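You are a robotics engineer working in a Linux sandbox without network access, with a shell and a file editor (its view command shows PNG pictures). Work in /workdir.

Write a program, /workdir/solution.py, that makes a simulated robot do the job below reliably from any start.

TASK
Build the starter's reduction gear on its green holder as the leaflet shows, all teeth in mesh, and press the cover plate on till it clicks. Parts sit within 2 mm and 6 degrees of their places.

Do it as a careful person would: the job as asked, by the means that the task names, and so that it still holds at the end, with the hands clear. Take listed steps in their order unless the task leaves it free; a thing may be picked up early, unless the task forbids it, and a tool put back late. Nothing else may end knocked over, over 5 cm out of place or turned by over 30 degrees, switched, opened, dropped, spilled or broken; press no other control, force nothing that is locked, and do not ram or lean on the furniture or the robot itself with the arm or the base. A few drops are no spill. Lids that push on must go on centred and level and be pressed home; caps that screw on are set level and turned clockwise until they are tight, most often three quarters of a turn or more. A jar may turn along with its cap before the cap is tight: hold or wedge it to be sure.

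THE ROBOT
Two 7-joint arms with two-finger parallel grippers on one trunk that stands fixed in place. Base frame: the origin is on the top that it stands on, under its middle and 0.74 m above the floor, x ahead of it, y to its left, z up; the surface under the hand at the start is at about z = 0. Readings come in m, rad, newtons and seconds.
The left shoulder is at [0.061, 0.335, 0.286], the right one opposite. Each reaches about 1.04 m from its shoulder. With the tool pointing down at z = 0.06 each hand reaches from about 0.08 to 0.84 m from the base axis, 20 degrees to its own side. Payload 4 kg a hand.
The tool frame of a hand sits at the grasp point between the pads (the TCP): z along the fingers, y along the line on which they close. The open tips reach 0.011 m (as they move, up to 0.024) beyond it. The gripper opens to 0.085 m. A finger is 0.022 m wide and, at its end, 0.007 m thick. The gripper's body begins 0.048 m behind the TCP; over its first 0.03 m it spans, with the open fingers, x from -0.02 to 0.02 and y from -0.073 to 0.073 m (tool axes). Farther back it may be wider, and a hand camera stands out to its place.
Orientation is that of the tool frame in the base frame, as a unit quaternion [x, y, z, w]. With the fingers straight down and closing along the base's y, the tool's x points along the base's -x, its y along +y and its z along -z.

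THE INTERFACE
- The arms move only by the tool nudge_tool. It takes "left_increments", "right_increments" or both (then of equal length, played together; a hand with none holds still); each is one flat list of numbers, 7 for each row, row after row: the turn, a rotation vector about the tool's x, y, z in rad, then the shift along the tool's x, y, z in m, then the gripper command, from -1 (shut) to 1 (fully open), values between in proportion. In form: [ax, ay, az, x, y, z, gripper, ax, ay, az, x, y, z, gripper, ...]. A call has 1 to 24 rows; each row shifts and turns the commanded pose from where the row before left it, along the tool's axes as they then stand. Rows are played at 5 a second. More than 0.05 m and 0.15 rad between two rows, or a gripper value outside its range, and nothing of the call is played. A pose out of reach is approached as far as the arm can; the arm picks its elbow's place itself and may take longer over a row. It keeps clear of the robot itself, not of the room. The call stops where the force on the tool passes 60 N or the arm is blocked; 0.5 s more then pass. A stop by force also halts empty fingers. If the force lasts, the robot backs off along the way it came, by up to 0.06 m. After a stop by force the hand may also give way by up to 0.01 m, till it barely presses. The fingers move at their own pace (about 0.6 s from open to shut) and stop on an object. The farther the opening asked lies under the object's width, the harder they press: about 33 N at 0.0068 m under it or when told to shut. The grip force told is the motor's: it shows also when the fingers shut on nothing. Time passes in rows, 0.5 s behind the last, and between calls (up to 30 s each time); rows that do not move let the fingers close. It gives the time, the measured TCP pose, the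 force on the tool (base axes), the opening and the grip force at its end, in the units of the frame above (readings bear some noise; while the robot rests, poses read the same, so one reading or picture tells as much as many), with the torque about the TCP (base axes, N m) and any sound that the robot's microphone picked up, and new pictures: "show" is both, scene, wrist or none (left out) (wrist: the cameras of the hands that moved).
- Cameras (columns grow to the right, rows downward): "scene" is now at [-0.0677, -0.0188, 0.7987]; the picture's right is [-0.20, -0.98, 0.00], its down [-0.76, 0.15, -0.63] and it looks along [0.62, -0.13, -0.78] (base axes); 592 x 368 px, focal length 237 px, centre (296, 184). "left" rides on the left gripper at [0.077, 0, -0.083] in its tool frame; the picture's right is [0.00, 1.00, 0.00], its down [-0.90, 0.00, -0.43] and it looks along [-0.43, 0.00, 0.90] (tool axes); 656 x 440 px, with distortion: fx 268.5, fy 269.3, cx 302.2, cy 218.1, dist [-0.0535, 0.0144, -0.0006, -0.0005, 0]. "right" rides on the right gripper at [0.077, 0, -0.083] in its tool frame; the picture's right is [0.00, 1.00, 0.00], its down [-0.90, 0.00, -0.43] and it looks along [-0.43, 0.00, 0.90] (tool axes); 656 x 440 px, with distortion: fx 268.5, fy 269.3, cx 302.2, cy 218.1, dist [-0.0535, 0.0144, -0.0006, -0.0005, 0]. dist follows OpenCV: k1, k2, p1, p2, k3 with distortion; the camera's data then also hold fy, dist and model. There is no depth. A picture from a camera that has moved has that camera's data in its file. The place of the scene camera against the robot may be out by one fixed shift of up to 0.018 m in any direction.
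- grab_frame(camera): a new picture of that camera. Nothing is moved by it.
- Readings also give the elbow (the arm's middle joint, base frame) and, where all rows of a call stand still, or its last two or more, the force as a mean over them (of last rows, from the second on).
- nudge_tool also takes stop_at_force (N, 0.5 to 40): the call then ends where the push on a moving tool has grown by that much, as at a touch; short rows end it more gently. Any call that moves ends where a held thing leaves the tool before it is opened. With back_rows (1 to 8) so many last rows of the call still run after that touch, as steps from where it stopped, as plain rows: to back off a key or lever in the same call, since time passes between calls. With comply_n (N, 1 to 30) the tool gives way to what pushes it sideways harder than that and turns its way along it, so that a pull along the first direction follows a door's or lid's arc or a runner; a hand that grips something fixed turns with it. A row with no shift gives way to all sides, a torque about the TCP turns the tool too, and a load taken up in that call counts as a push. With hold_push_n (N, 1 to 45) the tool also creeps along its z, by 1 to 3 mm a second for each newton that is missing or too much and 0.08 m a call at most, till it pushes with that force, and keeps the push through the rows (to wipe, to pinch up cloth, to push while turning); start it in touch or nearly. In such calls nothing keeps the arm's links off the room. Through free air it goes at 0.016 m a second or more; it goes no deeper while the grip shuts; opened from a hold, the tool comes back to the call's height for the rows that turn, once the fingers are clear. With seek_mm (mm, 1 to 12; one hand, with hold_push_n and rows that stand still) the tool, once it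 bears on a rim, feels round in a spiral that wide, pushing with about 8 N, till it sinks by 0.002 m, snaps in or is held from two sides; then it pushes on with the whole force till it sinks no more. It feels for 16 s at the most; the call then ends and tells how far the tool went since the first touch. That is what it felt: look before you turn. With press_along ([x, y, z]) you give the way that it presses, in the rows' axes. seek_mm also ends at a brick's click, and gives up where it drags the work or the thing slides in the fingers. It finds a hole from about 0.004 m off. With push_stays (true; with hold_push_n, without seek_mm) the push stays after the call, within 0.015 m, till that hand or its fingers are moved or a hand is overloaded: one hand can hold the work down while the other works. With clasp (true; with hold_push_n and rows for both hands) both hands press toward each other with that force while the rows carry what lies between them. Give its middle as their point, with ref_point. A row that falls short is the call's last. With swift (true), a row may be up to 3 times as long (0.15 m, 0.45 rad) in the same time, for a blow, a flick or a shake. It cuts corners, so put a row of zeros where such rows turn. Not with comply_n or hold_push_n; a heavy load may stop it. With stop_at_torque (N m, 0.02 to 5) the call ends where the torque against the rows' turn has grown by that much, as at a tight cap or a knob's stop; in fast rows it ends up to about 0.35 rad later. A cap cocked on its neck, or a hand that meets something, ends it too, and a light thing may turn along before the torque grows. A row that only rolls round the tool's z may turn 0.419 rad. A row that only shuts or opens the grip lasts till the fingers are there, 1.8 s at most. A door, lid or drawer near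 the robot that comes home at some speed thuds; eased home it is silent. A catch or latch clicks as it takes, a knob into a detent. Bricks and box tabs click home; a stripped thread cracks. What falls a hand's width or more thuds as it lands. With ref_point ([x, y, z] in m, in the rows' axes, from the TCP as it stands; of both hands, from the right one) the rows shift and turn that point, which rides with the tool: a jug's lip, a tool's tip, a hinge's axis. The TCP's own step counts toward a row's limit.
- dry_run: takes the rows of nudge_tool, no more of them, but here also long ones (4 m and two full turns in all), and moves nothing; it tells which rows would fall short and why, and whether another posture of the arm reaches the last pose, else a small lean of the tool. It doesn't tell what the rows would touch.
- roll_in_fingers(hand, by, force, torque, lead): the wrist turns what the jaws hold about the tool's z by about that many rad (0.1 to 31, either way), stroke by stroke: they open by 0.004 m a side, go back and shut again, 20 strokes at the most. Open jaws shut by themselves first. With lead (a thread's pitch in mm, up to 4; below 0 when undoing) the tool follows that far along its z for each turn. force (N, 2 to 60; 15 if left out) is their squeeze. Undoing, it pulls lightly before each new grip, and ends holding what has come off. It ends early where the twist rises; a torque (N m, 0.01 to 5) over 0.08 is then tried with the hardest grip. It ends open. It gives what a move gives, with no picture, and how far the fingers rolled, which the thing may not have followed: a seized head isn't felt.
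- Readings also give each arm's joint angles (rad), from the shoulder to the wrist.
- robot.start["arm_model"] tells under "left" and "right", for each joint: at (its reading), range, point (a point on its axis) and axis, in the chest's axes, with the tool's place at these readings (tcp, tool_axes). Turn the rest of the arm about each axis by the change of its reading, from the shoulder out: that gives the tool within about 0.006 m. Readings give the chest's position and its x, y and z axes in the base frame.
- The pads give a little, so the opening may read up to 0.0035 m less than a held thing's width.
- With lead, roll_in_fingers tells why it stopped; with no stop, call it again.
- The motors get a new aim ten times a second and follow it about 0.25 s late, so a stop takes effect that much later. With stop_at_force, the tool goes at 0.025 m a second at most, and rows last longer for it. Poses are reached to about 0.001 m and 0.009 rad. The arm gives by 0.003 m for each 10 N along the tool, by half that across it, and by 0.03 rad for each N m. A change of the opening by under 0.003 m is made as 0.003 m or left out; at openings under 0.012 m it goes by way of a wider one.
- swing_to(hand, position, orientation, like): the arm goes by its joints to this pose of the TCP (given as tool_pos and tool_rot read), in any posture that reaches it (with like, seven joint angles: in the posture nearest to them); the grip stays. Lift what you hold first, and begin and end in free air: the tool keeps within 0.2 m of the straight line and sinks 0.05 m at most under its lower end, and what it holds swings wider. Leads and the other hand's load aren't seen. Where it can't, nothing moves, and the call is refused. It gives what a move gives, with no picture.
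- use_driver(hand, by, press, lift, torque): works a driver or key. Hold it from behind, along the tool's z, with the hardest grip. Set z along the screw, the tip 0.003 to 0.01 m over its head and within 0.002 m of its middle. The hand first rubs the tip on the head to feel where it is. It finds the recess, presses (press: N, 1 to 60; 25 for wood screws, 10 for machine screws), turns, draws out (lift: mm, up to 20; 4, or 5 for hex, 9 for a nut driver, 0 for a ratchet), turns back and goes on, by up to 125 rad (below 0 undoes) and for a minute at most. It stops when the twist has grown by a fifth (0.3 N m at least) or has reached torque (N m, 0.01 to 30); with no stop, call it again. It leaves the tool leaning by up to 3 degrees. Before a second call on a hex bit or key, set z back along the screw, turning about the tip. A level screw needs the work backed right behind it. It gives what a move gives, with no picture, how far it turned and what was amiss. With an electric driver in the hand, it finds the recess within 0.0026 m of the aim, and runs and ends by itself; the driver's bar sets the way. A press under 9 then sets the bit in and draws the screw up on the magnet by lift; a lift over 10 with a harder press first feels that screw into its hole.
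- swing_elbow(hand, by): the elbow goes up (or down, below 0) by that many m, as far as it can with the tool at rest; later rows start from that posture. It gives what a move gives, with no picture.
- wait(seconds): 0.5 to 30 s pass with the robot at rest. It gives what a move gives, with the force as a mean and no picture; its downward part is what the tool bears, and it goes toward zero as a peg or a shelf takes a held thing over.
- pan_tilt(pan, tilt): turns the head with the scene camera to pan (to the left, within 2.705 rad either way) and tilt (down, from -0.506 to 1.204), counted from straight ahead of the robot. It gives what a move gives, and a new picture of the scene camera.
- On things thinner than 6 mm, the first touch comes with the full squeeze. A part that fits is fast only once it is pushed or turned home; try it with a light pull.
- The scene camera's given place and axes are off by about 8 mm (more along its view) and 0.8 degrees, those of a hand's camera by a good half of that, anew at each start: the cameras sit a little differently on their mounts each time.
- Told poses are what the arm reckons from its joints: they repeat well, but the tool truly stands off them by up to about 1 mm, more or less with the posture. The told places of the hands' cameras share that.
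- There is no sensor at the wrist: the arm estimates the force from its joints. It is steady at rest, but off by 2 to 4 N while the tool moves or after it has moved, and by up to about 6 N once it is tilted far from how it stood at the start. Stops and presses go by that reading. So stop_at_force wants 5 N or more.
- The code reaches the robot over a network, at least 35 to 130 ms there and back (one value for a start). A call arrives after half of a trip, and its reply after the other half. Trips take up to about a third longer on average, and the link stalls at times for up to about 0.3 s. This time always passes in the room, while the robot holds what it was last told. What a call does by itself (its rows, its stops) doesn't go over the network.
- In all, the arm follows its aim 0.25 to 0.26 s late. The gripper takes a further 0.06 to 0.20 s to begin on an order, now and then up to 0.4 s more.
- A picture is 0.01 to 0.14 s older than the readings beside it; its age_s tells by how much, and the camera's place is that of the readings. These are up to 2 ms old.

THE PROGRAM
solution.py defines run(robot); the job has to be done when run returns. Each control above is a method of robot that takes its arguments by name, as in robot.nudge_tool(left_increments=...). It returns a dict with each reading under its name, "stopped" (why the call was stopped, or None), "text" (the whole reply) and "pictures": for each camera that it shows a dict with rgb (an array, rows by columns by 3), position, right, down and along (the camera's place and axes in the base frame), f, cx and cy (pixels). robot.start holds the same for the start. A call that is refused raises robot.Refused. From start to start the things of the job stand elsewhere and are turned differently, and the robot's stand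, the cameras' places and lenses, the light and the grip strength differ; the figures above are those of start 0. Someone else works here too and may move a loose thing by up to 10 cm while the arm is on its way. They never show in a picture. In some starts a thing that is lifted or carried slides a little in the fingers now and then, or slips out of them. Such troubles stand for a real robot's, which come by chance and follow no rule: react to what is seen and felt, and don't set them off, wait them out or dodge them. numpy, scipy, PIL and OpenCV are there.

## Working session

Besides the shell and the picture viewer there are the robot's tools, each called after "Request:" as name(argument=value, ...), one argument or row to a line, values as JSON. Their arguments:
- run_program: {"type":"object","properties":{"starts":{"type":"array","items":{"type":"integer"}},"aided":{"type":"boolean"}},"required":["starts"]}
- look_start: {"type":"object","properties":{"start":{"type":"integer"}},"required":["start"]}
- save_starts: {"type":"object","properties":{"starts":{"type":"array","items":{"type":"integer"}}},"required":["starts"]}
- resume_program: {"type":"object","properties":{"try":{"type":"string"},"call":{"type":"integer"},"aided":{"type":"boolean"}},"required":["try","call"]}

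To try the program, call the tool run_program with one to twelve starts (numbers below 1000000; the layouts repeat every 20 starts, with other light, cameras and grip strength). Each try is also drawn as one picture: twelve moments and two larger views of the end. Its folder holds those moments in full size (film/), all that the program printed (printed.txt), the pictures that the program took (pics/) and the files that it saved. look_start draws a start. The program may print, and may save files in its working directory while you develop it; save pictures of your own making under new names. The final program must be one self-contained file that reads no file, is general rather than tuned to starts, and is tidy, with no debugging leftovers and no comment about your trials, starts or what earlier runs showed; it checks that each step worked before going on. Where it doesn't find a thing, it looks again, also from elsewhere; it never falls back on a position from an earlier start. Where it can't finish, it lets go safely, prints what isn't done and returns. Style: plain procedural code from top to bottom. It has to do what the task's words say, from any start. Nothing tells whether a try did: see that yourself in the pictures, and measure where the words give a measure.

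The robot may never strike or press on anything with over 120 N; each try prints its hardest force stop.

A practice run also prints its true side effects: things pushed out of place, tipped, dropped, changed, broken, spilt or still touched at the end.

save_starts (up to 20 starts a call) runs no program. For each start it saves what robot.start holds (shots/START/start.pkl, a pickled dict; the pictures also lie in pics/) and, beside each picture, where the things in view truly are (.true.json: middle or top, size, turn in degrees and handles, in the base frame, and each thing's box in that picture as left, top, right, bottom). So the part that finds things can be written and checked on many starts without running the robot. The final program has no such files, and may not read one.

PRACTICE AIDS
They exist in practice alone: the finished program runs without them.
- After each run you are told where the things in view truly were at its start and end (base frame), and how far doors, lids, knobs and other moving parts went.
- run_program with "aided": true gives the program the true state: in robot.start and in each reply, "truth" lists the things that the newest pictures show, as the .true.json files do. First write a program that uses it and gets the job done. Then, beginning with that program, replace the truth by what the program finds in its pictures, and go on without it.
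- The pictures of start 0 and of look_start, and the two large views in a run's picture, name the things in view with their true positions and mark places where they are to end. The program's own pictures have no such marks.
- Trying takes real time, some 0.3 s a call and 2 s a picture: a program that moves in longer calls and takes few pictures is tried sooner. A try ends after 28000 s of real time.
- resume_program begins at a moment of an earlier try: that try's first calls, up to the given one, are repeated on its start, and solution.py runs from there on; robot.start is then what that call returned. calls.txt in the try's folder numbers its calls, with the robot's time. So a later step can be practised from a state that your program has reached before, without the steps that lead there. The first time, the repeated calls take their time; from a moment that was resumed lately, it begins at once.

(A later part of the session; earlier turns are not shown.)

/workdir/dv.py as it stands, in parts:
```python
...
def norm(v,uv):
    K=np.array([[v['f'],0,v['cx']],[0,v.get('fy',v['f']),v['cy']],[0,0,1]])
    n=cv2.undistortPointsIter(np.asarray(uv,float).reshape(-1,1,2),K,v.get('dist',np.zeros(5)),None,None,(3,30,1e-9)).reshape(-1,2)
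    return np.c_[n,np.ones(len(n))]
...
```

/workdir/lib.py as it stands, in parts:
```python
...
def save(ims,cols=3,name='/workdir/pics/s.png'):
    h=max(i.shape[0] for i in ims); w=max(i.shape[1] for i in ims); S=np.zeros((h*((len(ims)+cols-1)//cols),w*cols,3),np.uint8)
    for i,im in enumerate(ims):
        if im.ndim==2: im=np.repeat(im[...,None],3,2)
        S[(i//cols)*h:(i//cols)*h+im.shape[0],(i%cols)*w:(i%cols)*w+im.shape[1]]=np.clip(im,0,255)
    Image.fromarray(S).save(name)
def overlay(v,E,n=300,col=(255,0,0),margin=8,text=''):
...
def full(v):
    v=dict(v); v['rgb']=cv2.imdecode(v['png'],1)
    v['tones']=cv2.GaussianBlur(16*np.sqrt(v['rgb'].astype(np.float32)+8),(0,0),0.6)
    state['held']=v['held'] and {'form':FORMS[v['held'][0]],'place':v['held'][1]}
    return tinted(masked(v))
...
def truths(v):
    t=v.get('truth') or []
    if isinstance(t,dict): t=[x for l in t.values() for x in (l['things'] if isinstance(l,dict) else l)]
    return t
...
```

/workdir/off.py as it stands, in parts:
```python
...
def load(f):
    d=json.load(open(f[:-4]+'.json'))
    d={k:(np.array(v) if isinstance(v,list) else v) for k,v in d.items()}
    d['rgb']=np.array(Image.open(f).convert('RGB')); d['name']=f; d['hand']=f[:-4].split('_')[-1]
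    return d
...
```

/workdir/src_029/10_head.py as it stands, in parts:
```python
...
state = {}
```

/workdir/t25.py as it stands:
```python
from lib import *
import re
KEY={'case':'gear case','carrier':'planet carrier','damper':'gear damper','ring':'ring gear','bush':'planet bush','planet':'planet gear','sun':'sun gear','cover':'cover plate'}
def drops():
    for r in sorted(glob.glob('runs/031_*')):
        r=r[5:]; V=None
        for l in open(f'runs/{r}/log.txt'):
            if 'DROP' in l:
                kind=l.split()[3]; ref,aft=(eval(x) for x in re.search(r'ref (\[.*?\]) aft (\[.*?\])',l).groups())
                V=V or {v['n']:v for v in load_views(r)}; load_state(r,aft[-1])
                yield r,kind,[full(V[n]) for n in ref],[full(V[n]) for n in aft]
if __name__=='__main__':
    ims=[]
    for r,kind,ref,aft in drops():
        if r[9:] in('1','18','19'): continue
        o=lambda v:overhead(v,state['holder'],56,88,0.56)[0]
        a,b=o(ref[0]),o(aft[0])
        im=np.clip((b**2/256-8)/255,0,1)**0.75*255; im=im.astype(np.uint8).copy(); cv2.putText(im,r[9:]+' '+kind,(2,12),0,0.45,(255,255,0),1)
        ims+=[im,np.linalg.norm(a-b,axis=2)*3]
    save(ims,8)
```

View /workdir/pics/s.png

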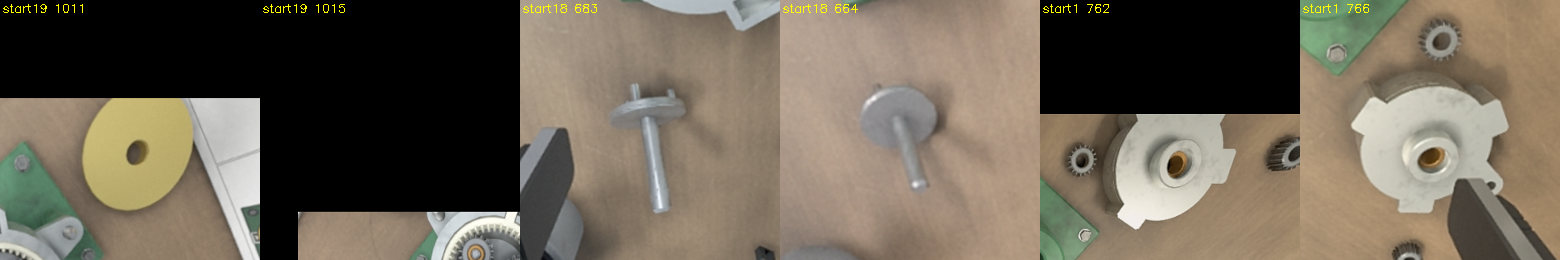

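```bash
cd /workdir && cat > t27.py <<'E'
from t25 import *
D=[]
for r,kind,ref,aft in drops():
    near=lambda v:[t for t in truths(v) if t['name']==KEY[kind] and np.linalg.norm(np.array(t['centre'][:2])*1000-state['holder'][:2])<75 and t['centre'][2]>0.04]
    old=[np.array(t['centre']) for t in near(ref[0])]
    new=max(near(aft[0]),key=lambda t:min([np.linalg.norm(np.array(t['centre'])-o) for o in old]+[1]),default=None)
    slim=lambda v:{k:x for k,x in v.items() if k not in('tones','tints','clear','past_fingers','rgb','truth')}
    D.append(dict(run=r,kind=kind,ref=[slim(v) for v in ref],aft=[slim(v) for v in aft],truth=new,n=aft[-1]['n']))
pickle.dump(D,open('drops.pkl','wb'))
ims=[]
for i,d in enumerate(D):
    print(i,d['run'],d['kind'],d['truth'] and (d['truth']['centre'],d['truth']['tilt'],d['truth']['yaw']))
    if i in (1,10,14,17,19,20):
        c=np.array(d['truth']['centre'])*1000; E=np.array([c+[a,b,0] for a in(-17,17) for b in (-17,17)])
        for v in d['aft']: ims.append(overlay(full(v),E,240,None,2,f"{i}"))
save(ims,6)
E
python t27.py
```

```text
0 031_start0 planet ([0.371, -0.029, 0.083], 0, 130.0)
1 031_start0 planet ([0.373, -0.05, 0.093], 21, -143.0)
2 031_start0 planet ([0.371, -0.065, 0.101], 16, 49.0)
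3 031_start1 case None
4 031_start10 bush ([0.373, 0.001, 0.098], 0, -28.0)
5 031_start10 bush ([0.343, -0.032, 0.082], 90, -98.0)
6 031_start10 bush ([0.377, -0.041, 0.083], 0, 130.0)
7 031_start11 damper ([0.283, 0.018, 0.082], 90, -14.0)
8 031_start11 damper ([0.293, 0.031, 0.086], 114, -127.0)
9 031_start11 damper ([0.287, 0.026, 0.095], 71, -155.0)
10 031_start13 planet ([0.344, 0.05, 0.09], 47, -93.0)
11 031_start13 planet ([0.354, 0.076, 0.089], 44, 71.0)
12 031_start15 bush ([0.368, 0.06, 0.083], 0, 136.0)
13 031_start15 bush ([0.342, 0.071, 0.083], 180, 150.0)
14 031_start16 damper ([0.386, -0.038, 0.086], 52, 179.0)
15 031_start16 damper ([0.369, -0.028, 0.085], 90, 138.0)
16 031_start18 carrier None
17 031_start18 carrier NoneTraceback (most recent call last):
  File "/workdir/t27.py", line 14, in <module>
    c=np.array(d['truth']['centre'])*1000; E=np.array([c+[a,b,0] for a in(-17,17) for b in (-17,17)])
               ~~~~~~~~~~^^^^^^^^^^
TypeError: 'NoneType' object is not subscriptable
```

View /workdir/pics/s.png

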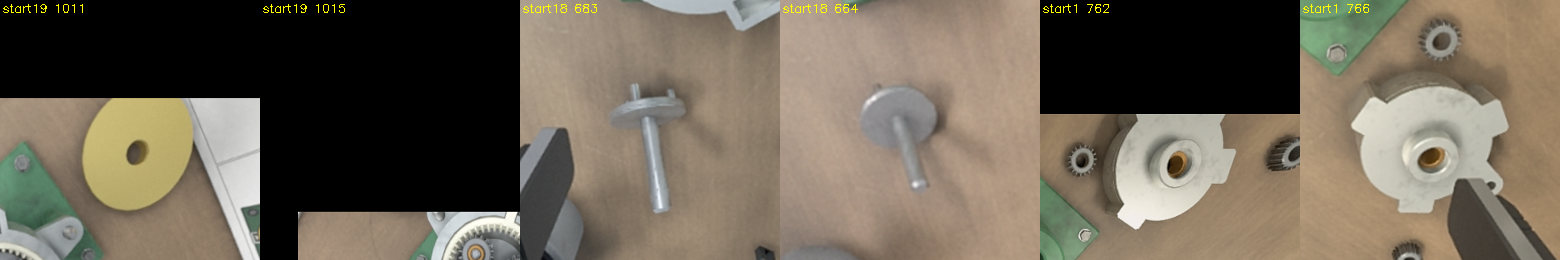

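```bash
cd /workdir && cat > t27.py <<'E'
from lib import *
D=pickle.load(open('drops.pkl','rb'))
ims=[]
for i,d in enumerate(D):
    if i>17: print(i,d['run'],d['kind'],d['truth'] and (d['truth']['centre'],d['truth']['tilt'],d['truth']['yaw']))
    if i in (1,10,14,7,19,5):
        c=np.array(d['truth']['centre'])*1000; E=np.array([c+[a,b,0] for a in(-17,17) for b in (-17,17)])
        for v in d['aft']: ims.append(overlay(full(v),E,240,None,2,f"{i}"))
save(ims,6)
E
python t27.py
```

```text
18 031_start19 cover None
19 031_start2 sun ([0.304, 0.02, 0.11], 0, -96.0)
20 031_start6 ring ([0.35, -0.022, 0.099], 0, 146.0)
21 031_start8 planet ([0.312, -0.008, 0.093], 20, -142.0)
```

View /workdir/pics/s.png

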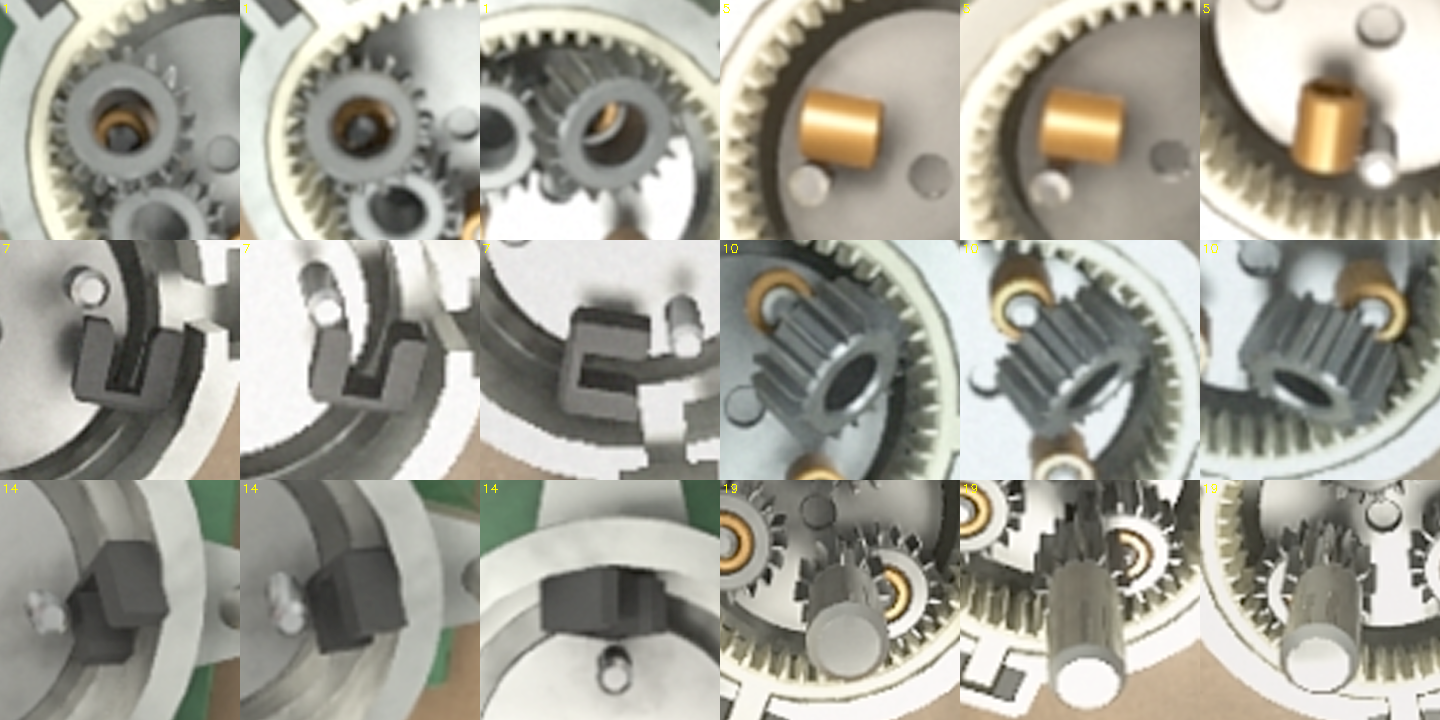

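```bash
cd /workdir && wc -l src/*.py && cat src/10_head.py src/15_shapes.py src/17_parts.py src/20_motion.py
```

```text
   24 src/10_head.py
   89 src/15_shapes.py
  122 src/17_parts.py
  152 src/20_motion.py
  176 src/30_vision.py
   93 src/35_room.py
   50 src/40_holder.py
  177 src/45_search.py
  109 src/50_survey.py
  183 src/60_pick.py
  121 src/70_seat.py
   29 src/90_run.py
 1325 total
"""Builds the starter's reduction gear on its green holder and presses the cover plate on.

Lengths are in mm and angles in rad. A hand's pose is (x, y, z, yaw, pitch, roll); at zero
angles the fingers point down and close along y, and the camera rides on the -x side.
"""
import math

import cv2
import numpy as np
from scipy.optimize import least_squares
from scipy.spatial.transform import Rotation

TURN = 2 * math.pi
HANDS = ('left', 'right')
SIDE = {'left': 1, 'right': -1}
OTHER = {'left': 'right', 'right': 'left'}
SHOULDER = {'left': np.array([61.0, 335.0]), 'right': np.array([61.0, -335.0])}
FINGERS_DOWN = np.diag([-1.0, 1.0, -1.0])
OPEN = 85.0
SKY = 135.0  # everything on the table but the leaflet is lower than this

state = {}


# ---------------------------------------------------------------- shapes
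# An outline is a list of points on visible edges, each with the edge's direction.

def polar(radius, angle):
    return radius * np.array([math.cos(angle), math.sin(angle)])


def nearest(angle, to, period=TURN):
    return angle + period * round((to - angle) / period)


def arc(radius, z, count, centre=(0, 0), start=0.0, end=TURN):
    a = start + (np.arange(count) + 0.5) / count * (end - start)
    return np.c_[centre[0] + radius * np.cos(a), centre[1] + radius * np.sin(a), np.full(count, z),
                 -np.sin(a), np.cos(a), np.zeros(count)]


def spokes(radius, z, count):
    return arc(radius, z, count)[:, [0, 1, 2, 4, 3, 5]] * [1, 1, 1, 1, -1, 1]


def edge(a, b, count):
    a, b = np.array(a, float), np.array(b, float)
    share = (np.arange(count)[:, None] + 0.5) / count
    return np.c_[a + share * (b - a), np.tile((b - a) / np.linalg.norm(b - a), (count, 1))]


def oblong(x0, x1, half, z, count, corner):
    return np.vstack([edge((x, corner - half, z), (x, half - corner, z), count) for x in (x0, x1)]
                     + [edge((x0 + corner, y, z), (x1 - corner, y, z), count) for y in (-half, half)])


def frame(place):
    """The matrix of a shift by (x, y, z) and a turn by (yaw, pitch, roll); left out angles are zero."""
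    matrix = np.eye(4)
    matrix[:3, :3] = Rotation.from_euler('ZYX', np.r_[place[3:], 0, 0, 0][:3]).as_matrix()
    matrix[:3, 3] = place[:3]
    return matrix


def place_of(matrix):
    return np.r_[matrix[:3, 3], Rotation.from_matrix(matrix[:3, :3]).as_euler('ZYX')]


def moved(points, matrix):
    return points @ matrix[:3, :3].T + matrix[:3, 3]


def placed(outline, place):
    matrix = frame(place)
    return np.c_[moved(outline[:, :3], matrix), outline[:, 3:] @ matrix[:3, :3].T]


def turned(outline, yaw):
    return placed(outline, [0, 0, 0, yaw])


def walls(outline, bottom=0, step=6):
    """Points on the upright faces that go down from the outline."""
    return np.array([(x, y, z) for x, y, top in outline[:, :3]
                     for z in np.linspace(bottom, top, math.ceil((top - bottom) / step) + 1)])


def mirrored(*pieces):
    outline = np.vstack(pieces)
    return np.vstack([outline, outline * [1, -1, 1, 1, -1, 1]])


def threefold(*pieces):
    return np.vstack([turned(np.vstack(pieces), k * TURN / 3) for k in range(3)])


def gripper_boxes(width):
    """Boxes (low corner, high corner) round the fingers, their links, the camera and the wrist, in tool axes."""
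    tip, half = tip_reach(width), width / 2
    return np.array([[[-11.5, half, tip - 38], [11.5, half + 8, tip]],
                     [[-11.5, -half - 8, tip - 38], [11.5, -half, tip]],
                     [[-20, -half - 32, tip - 60], [20, half + 32, tip - 38]],
                     [[-20, -73, -100], [20, 73, tip - 60]],
                     [[-57, -45, -175], [100, 45, -82]],
                     [[-60, -60, -330], [60, 60, -175]]])


HOLDER = np.vstack([oblong(-50, 75, 60, 6, 16, 4), arc(30, 62, 48), arc(16.25, 60.3, 32)])
FINGERS = mirrored(edge((-11, 42.8, -21), (-11, 42.8, 7), 10), edge((-8, 42.8, 12.1), (8, 42.8, 12.1), 8),
                   edge((11, 44.25, -24), (11, 44.25, 8), 10), edge((11, 49.44, -24), (11, 49.44, 8), 10),
                   edge((11, 45.2, -25.5), (11, 48.4, -25.5), 5), edge((11, 45.2, 8.5), (11, 48.4, 8.5), 5))


# ---------------------------------------------------------------- the parts
# A tint is a range of (warmth, greenness, lightness), each counted from that of the table.

GREY = (-0.8, -0.1, -0.25), (-0.17, 0.08, 2.0)
DARK = (-0.8, -0.1, -3.0), (-0.08, 0.08, -0.2)
METAL = DARK[0], GREY[1]
BROWN = (0.08, -0.02, -0.6), (0.9, 0.14, 1.0)
WOOD = (-0.14, -0.06, -1.2), (0.4, 0.09, 0.7)
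GREEN = (-1.6, 0.15, -2.5), (-0.1, 1.2, 0.8)
YELLOW = (-0.35, 0.07, -0.2), (0.9, 0.35, 2.0)

POCKET = mirrored(edge((47.3, 0, 44), (47.3, 6.6, 44), 3), edge((51.05, 0, 44), (51.05, 9, 44), 4),
                  edge((39.6, 8.3, 44), (46.3, 8.3, 44), 3), edge((42, 12.14, 44), (49, 12.14, 44), 4),
                  arc(42.05, 44, 12, start=0.33, end=TURN / 6), arc(35.4, 44, 12, start=0.16, end=TURN / 6))
CASE_RIM = turned(threefold(POCKET), TURN / 2)
EAR = np.vstack([arc(3.8, 22, 14, (56, 0)), arc(9, 22, 16, (56, 0), -1.3, 1.3),
                 mirrored(edge((49, 10.8, 22), (58, 8.8, 22), 6))])
RING = threefold(mirrored(arc(35, 14, 14, start=0.14, end=TURN / 6), edge((36, 3, 14), (45, 3, 14), 7),
                          edge((46, 0, 14), (46, 2, 14), 2)))
BUSH = np.vstack([arc(5.5, 11.5, 28), arc(3.2, 12, 16)])
BLOCK = np.vstack([oblong(-64.5, 64.5, 29.5, 63, 50, 3), arc(7, 63, 25, (40, 0)), arc(7, 63, 25, (-40, 0))])
PIN = arc(2.4, 80, 12, (18.75, 0))

# Points on each thing's surface, in the axes in which it stands at the start.
BODY = {'case': walls(np.vstack([CASE_RIM[::2], EAR[::3]])),
        'carrier': np.vstack([walls(arc(26, 66, 30), 60), walls(arc(6, 60, 6)), walls(threefold(PIN[::3]), 66)]),
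        'damper': walls(oblong(-4, 4, 8, 14, 3, 0)),
        'ring': walls(RING[::2]),
        'bush': walls(arc(5.5, 12, 8)),
        'planet': walls(arc(12.5, 12, 16)),
        'sun': np.vstack([walls(arc(6, 101, 8), 59), walls(arc(9, 76, 10), 63)]),
        'cover': walls(np.vstack([arc(42, 3, 48), arc(16, 13, 18)])),
        'block': walls(BLOCK[::2]),
        'holder': walls(np.vstack([oblong(-50, 75, 60, 8, 18, 0), arc(30, 62, 30), arc(6, 80, 6, (56, 0))])),
        'leaflet': np.array([(0.7 * z, y, z) for y in range(-220, 221, 11) for z in range(0, 271, 9)]),
        'robot': walls(np.vstack([arc(56, 30, 36, (-8, 0)), arc(40, 700, 20, (-20, 0)),
                                  *(arc(46, 330, 24, SHOULDER[hand]) for hand in HANDS)]), step=15),
        'wall': np.array([(400, y, z) for y in range(-900, 901, 36) for z in range(0, 750, 36)])}

# Edges that a picture of the gear shows only when the part is at home.
MARKS = {'case': CASE_RIM, 'carrier': arc(25.6, 66, 60), 'damper': mirrored(edge((-2.5, 3.6, 13), (2.5, 3.6, 13), 8)),
         'ring': spokes(30, 13.5, 100), 'bush': arc(5.5, 11.5, 28), 'planet': spokes(11, 11.5, 50),
         'sun': arc(5.5, 101, 36), 'cover': arc(16, 13, 40)}

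# In the order of the leaflet. count: how many there are; seat: the height of the part's axes when it is home;
# entry: how far above that it first meets the others; drop: how far above it is let go, at the least;
# lean: how far the hand may lean to put it in; top, tips, press: where, how far open and with which forces
# the fingers press it home.
PARTS = {kind: dict(zip(('count', 'seat', 'entry', 'drop', 'lean', 'top', 'tips', 'press'), row)) for kind, *row in (
    ('case', 1, 48, 18, 1.5, 0.05, 92, 70, (12, 25)),
    ('carrier', 1, 11, 60, 20, 0.95, 77, 0, (15,)),
    ('damper', 3, 78, 14, 4, 0.05, 92, 0, (15,)),
    ('ring', 1, 78, 14, 4, 0.05, 92, 58, (15,)),
    ('bush', 3, 77, 14, 4, 0.05, 91.5, 0, (15,)),
    ('planet', 3, 77, 15, 4, 0.05, 91.5, 0, (15,)),
    ('sun', 1, 14, 13, 5.5, 0.95, 115, 0, (15,)),
    ('cover', 1, 92, 24, 5, 0.05, 105, 18, (15, 25, 35, 45)))}
RIM = 92.0  # the height of the case's rim on the holder


def form(kind, outline, period, tint, level, face, around, grips, origin=(0, 0, 0), tilt=0.0):
    """One way in which a thing rests, in axes that stand level on the table.

    period: the turn after which it looks the same; level, face, around: the height and the radii at which its tint
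    is, and is not, to be seen; grips: (x, y, z, yaw, width, bite), where and how wide the fingers take it and how
    far their tips reach beyond; origin: the place of the axes in which it stands; tilt: how far it may lean.
    """
    return {'kind': kind, 'outline': np.vstack(outline), 'period': period, 'tint': tint, 'level': level, 'face': face,
            'around': around, 'grips': grips, 'origin': origin, 'tilt': tilt}


def all_round(z, width, bite, count=18):
    return [(0, 0, z, k * TURN / count, width, bite) for k in range(count)]


def sides(x, z, width, bite):
    return [(x, 0, z, yaw, width, bite) for yaw in (0, TURN / 2)]


def ends(x, z, width, bite):
    return [(x, 0, z, yaw, width, bite) for yaw in (TURN / 4, -TURN / 4)]


WALL_GRIPS = [(*polar(37.8, k * TURN / 3 + by), 44, k * TURN / 3 + by + side * TURN / 4, 8.0, 11)
              for k in range(3) for by in (-0.3, 0, 0.3) for side in (-1, 1)]
CARRIER_LIES = (-49, 0, 5.7, 0, 1.25)
# A damper with its slot out of sight rests on its head or on an end. A quarter turn lays either of them flat.
BLANK_DAMPER = form('damper', [oblong(-4, 4, 7.5, 15, 8, 0.8)], TURN / 2, DARK, 13, (1, 3), 15,
                    sides(0, 14, 15.2, 6.5) + ends(0, 14, 8.2, 6.5), (0, 0, 14.5, 0, 0, TURN / 2))
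FORMS = [
    form('case', [CASE_RIM, EAR, arc(14, 22, 30)], TURN, GREY, 44, (24, 38.5), 70, WALL_GRIPS),
    form('carrier', [arc(25.6, 66, 70), arc(3.3, 66, 12), threefold(PIN)], TURN / 3, GREY, 66, (10, 22), 36,
         all_round(63, 51.6, 4.5), tilt=0.1),
    form('carrier', [mirrored(edge((-47, 6, 6.3), (2, 6, 22.5), 14)), edge((-49.5, -4, 11), (-49.5, 4, 11), 6),
                     placed(np.vstack([arc(25.7, 60, 24, start=1.4, end=4.9), arc(25.7, 66, 44),
                                       mirrored(edge((0, 26, 60.5), (0, 26, 65.5), 9))]), CARRIER_LIES)],
         TURN, GREY, 22, (1, 4), 62, sides(10.8, 25.6, 51.6, 8), CARRIER_LIES),
    form('damper', [oblong(-4, 4, 8, 14, 8, 0.8)], TURN / 2, DARK, 12, (1, 3), 15,
         ends(0, 14, 8.2, 5.5) + sides(0, 14, 16.2, 5.5)),
    form('damper', [mirrored(edge((-7, 0, 8), (-7, 7, 8), 5), edge((-6, 8, 8), (6, 8, 8), 8),
                             edge((-2, 3, 8), (5, 3, 8), 6), edge((7, 4.5, 8), (7, 7.5, 8), 3),
                             edge((-3, 0, 8), (-3, 2, 8), 2))],
         TURN, DARK, 7, (5.5,), 16, sides(0, 8, 16.2, 5) + ends(0, 8, 14.2, 5), (-7, 0, 4, 0, TURN / 4)),
    BLANK_DAMPER,
    form('ring', [RING], TURN / 3, GREY, 14, (32,), 19, all_round(14, 70.3, 5.5, 6)),
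    form('bush', [arc(5.2, 11.5, 28), arc(2.7, 12, 16)], 0, BROWN, 11, (4.4,), 10, all_round(12, 11.0, 4.8)),
    form('bush', [mirrored(edge((-5, 5.2, 5.5), (5, 5.2, 5.5), 10), edge((-6, 0, 10), (-6, 4, 10), 4),
                           edge((6, 0, 10), (6, 4, 10), 4))],
         TURN / 2, BROWN, 8, (2, 4), 13, sides(1, 8, 11.0, 5) + ends(0, 8, 12.0, 4), (-6, 0, 5.5, 0, TURN / 4)),
    form('planet', [arc(5.25, 12, 36)], 0, GREY, 12, (7.5, 9.5), 18, all_round(12, 24.3, 4.8)),
    form('planet', [mirrored(edge((-4, 12.3, 12.3), (4, 12.3, 12.3), 6), edge((-6, 0, 22), (-6, 10, 19), 9),
                             edge((6, 0, 22), (6, 10, 19), 9))],
         TURN / 2, METAL, 20, (2, 4.5), 19, sides(3, 13, 24.3, 3) + ends(0, 20, 12.0, 5), (-6, 0, 12.3, 0, TURN / 4)),
    form('sun', [arc(4.4, 101, 24), arc(6, 100, 36)], 0, GREY, 101, (2, 4), 15, all_round(101, 11.7, 16)),
    form('sun', [mirrored(edge((-2, 5.4, 8.2), (19, 5.4, 6), 14), edge((-16, 8.3, 9.7), (-5, 8.3, 8.5), 8),
                          edge((-3.2, 0, 16), (-3.2, 6, 14), 4),
                          edge((-16.5, 3.5, 15), (-16.5, 8, 13), 4), edge((21.4, 0, 11), (21.4, 3.5, 10), 4))],
         TURN, METAL, 12, (2, 4), 28, sides(9, 8.5, 11.7, 5) + ends(0.4, 8.5, 42.0, 4), (-79.6, 0, 16.3, 0, 1.675)),
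    form('cover', [arc(42, 3, 80), arc(8, 13, 24)], 0, YELLOW, 4, (22, 36), 50, all_round(13, 32.0, 7.5))]
STANDING = {shape['kind']: shape for shape in reversed(FORMS)}


# ---------------------------------------------------------------- moving the hands

def pose(x, y, z, yaw=0.0, pitch=0.0, roll=0.0):
    return np.array([x, y, z, yaw, pitch, roll], float)


def axes_of(q):
    return Rotation.from_euler('ZYX', q[3:]).as_matrix() @ FINGERS_DOWN


def raised(q, by):
    return q + pose(0, 0, by)


def at_height(q, z):
    return raised(q, z - q[2])


def tip_reach(width):
    """How far the finger tips stand beyond the grasp point at this opening."""
    return math.sqrt(57.5 ** 2 - (37 - (OPEN - width) / 2) ** 2) - 33


def middle_yaw(hand, xy):
    """The yaw at which the wrist is half way through its range."""
    x, y = xy[:2] - SHOULDER[hand]
    return math.atan2(y, x) + SIDE[hand] * math.pi


def measured(hand):
    """The hand's pose as read, its yaw counted on through whole turns of the wrist."""
    reply = state['reply']
    turn = Rotation.from_quat(reply[hand + '_tool_rot']).as_matrix() @ FINGERS_DOWN
    q = np.r_[np.array(reply[hand + '_tool_pos']) * 1000, Rotation.from_matrix(turn).as_euler('ZYX')]
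    q[3] = nearest(q[3], middle_yaw(hand, q) - SIDE[hand] * reply[hand + '_joint angles'][6])
    return q


def opening(hand):
    return state['reply'][hand + '_width'] * 1000


def is_at(hand, q):
    return (np.abs(measured(hand) - q) < pose(2.5, 2.5, 2.5, 0.03, 0.03, 0.03)).all()


def stations(start, poses, step, turn):
    path = [start]
    for goal in poses:
        way = goal - path[-1]
        count = max(1, math.ceil(max(np.linalg.norm(way[:3]) / step, np.abs(way[3:]).sum() / turn)))
        path += list(np.linspace(path[-1], goal, count + 1)[1:])
    return path


def increments(hand, path):
    grip = float(np.clip(2 * state['width'][hand] / OPEN - 1, -1, 1))
    rows = []
    for a, b in zip(path, path[1:]):
        back = axes_of(a).T
        rows += [*Rotation.from_matrix(back @ axes_of(b)).as_rotvec(), *(back @ (b - a)[:3] / 1000), grip]
    return {hand + '_increments': [float(value) for value in rows]}


def play(hand, path, **options):
    state['reply'] = state['robot'].nudge_tool(**increments(hand, path), **options)
    state['heard'] += ' ' + str(state['reply'].get('heard', ''))
    if not is_at(OTHER[hand], state['aim'][OTHER[hand]]):
        state['aim'][OTHER[hand]] = measured(OTHER[hand])
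    return state['reply']['stopped']


def move(hand, poses, step=45.0, show='none', **options):
    """Takes the hand through the poses and tells whether it came to the last of them."""
    ahead = stations(state['aim'][hand], poses, step, 0.14)[1:]
    retries = 2
    while ahead:
        part, ahead = ahead[:23], ahead[23:]
        stopped = play(hand, [state['aim'][hand], *part, part[-1]], show='none' if ahead else show, **options)
        here = measured(hand)
        miss = here - part[-1]
        if not stopped and is_at(hand, part[-1]):
            state['aim'][hand] = part[-1] + (0.3 if np.abs(miss).max() < 1.3 else 1) * miss
            continue
        state['aim'][hand] = here
        if stopped or not retries:
            return False
        retries -= 1
        passed = int(np.argmin([np.linalg.norm((q - here) * pose(1, 1, 1, 300, 300, 300)) for q in part]))
        ahead = stations(here, part[passed:] + ahead, 45.01, 0.1401)[1:]
    return True


def ease_arm(hand):
    """Undoes what the arm's posture does as the hand moves about: the elbow sinks, or the upper arm turns over."""
    reply, joints = state['reply'], np.array(state['reply'][hand + '_joint angles'])
    unwound = np.r_[joints[:3] * [1, -1, 1] - math.copysign(math.pi, joints[2]) * np.array([1, 0, 1]), joints[3:]]
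    if state['aim'][hand][2] < SKY - 10:
        return
    if abs(joints[2]) > 1.7 and abs(joints[1]) < 0.62 and abs(unwound[0]) < 2.6:
        try:
            state['reply'] = state['robot'].swing_to(hand=hand, position=reply[hand + '_tool_pos'],
                                                     orientation=reply[hand + '_tool_rot'], like=unwound.tolist())
            state['aim'][hand] = measured(hand)
        except state['robot'].Refused:
            return
    elif 0.7 < abs(joints[2]) < 1.7 and joints[1] > 0.15:
        state['reply'] = state['robot'].swing_elbow(hand=hand, by=0.2)


def reachable(hand, poses):
    path = stations(state['aim'][hand], poses, 400.0, 1.6)
    try:
        return 'every row is in reach' in state['robot'].dry_run(**increments(hand, path))['text']
    except state['robot'].Refused:
        return False


def route(hand, start, goal, height):
    """Up to the height, across to above the goal and down to it; round the hand's own shoulder, if that is near."""
    across = np.linspace(at_height(start, max(start[2], height)), at_height(goal, max(goal[2], height)), 7)
    out = across[:, :2] - SHOULDER[hand]
    radius, bearing = np.linalg.norm(out, axis=1), np.arctan2(out[:, 1], out[:, 0])
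    if radius.min() > min(280, radius[0], radius[-1]) - 5:
        return [across[0], across[-1], goal]
    across[:, :2] = SHOULDER[hand] + [polar(*place) for place in np.linspace((radius[0], bearing[0]),
                                                                             (radius[-1], bearing[-1]), 7)]
    return [*across, goal]


def set_fingers(hand, width, show='none'):
    state['width'][hand] = width
    play(hand, [state['aim'][hand]] * 3, show=show)


def trim(hand, goal, tolerance, lead=(0, 0, 0)):
    """Steps the hand about till the point that it leads (in its own axes) reads this close to where it should be."""
    for _ in range(4):
        miss = moved(np.array(lead), frame(goal)) - moved(np.array(lead), frame(measured(hand)))
        if np.hypot(*miss[:2]) < tolerance:
            return
        aim = goal + pose(*(0.3 * miss[:2]), 0)
        move(hand, [raised(aim, 2), aim])


def bear_down(hand, force, **options):
    """Pushes straight down with this force."""
    down = axes_of(state['aim'][hand]).T @ [0, 0, -1]
    play(hand, [state['aim'][hand]] * 7, hold_push_n=force, press_along=[float(part) for part in down], **options)
    state['aim'][hand] = measured(hand)
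```

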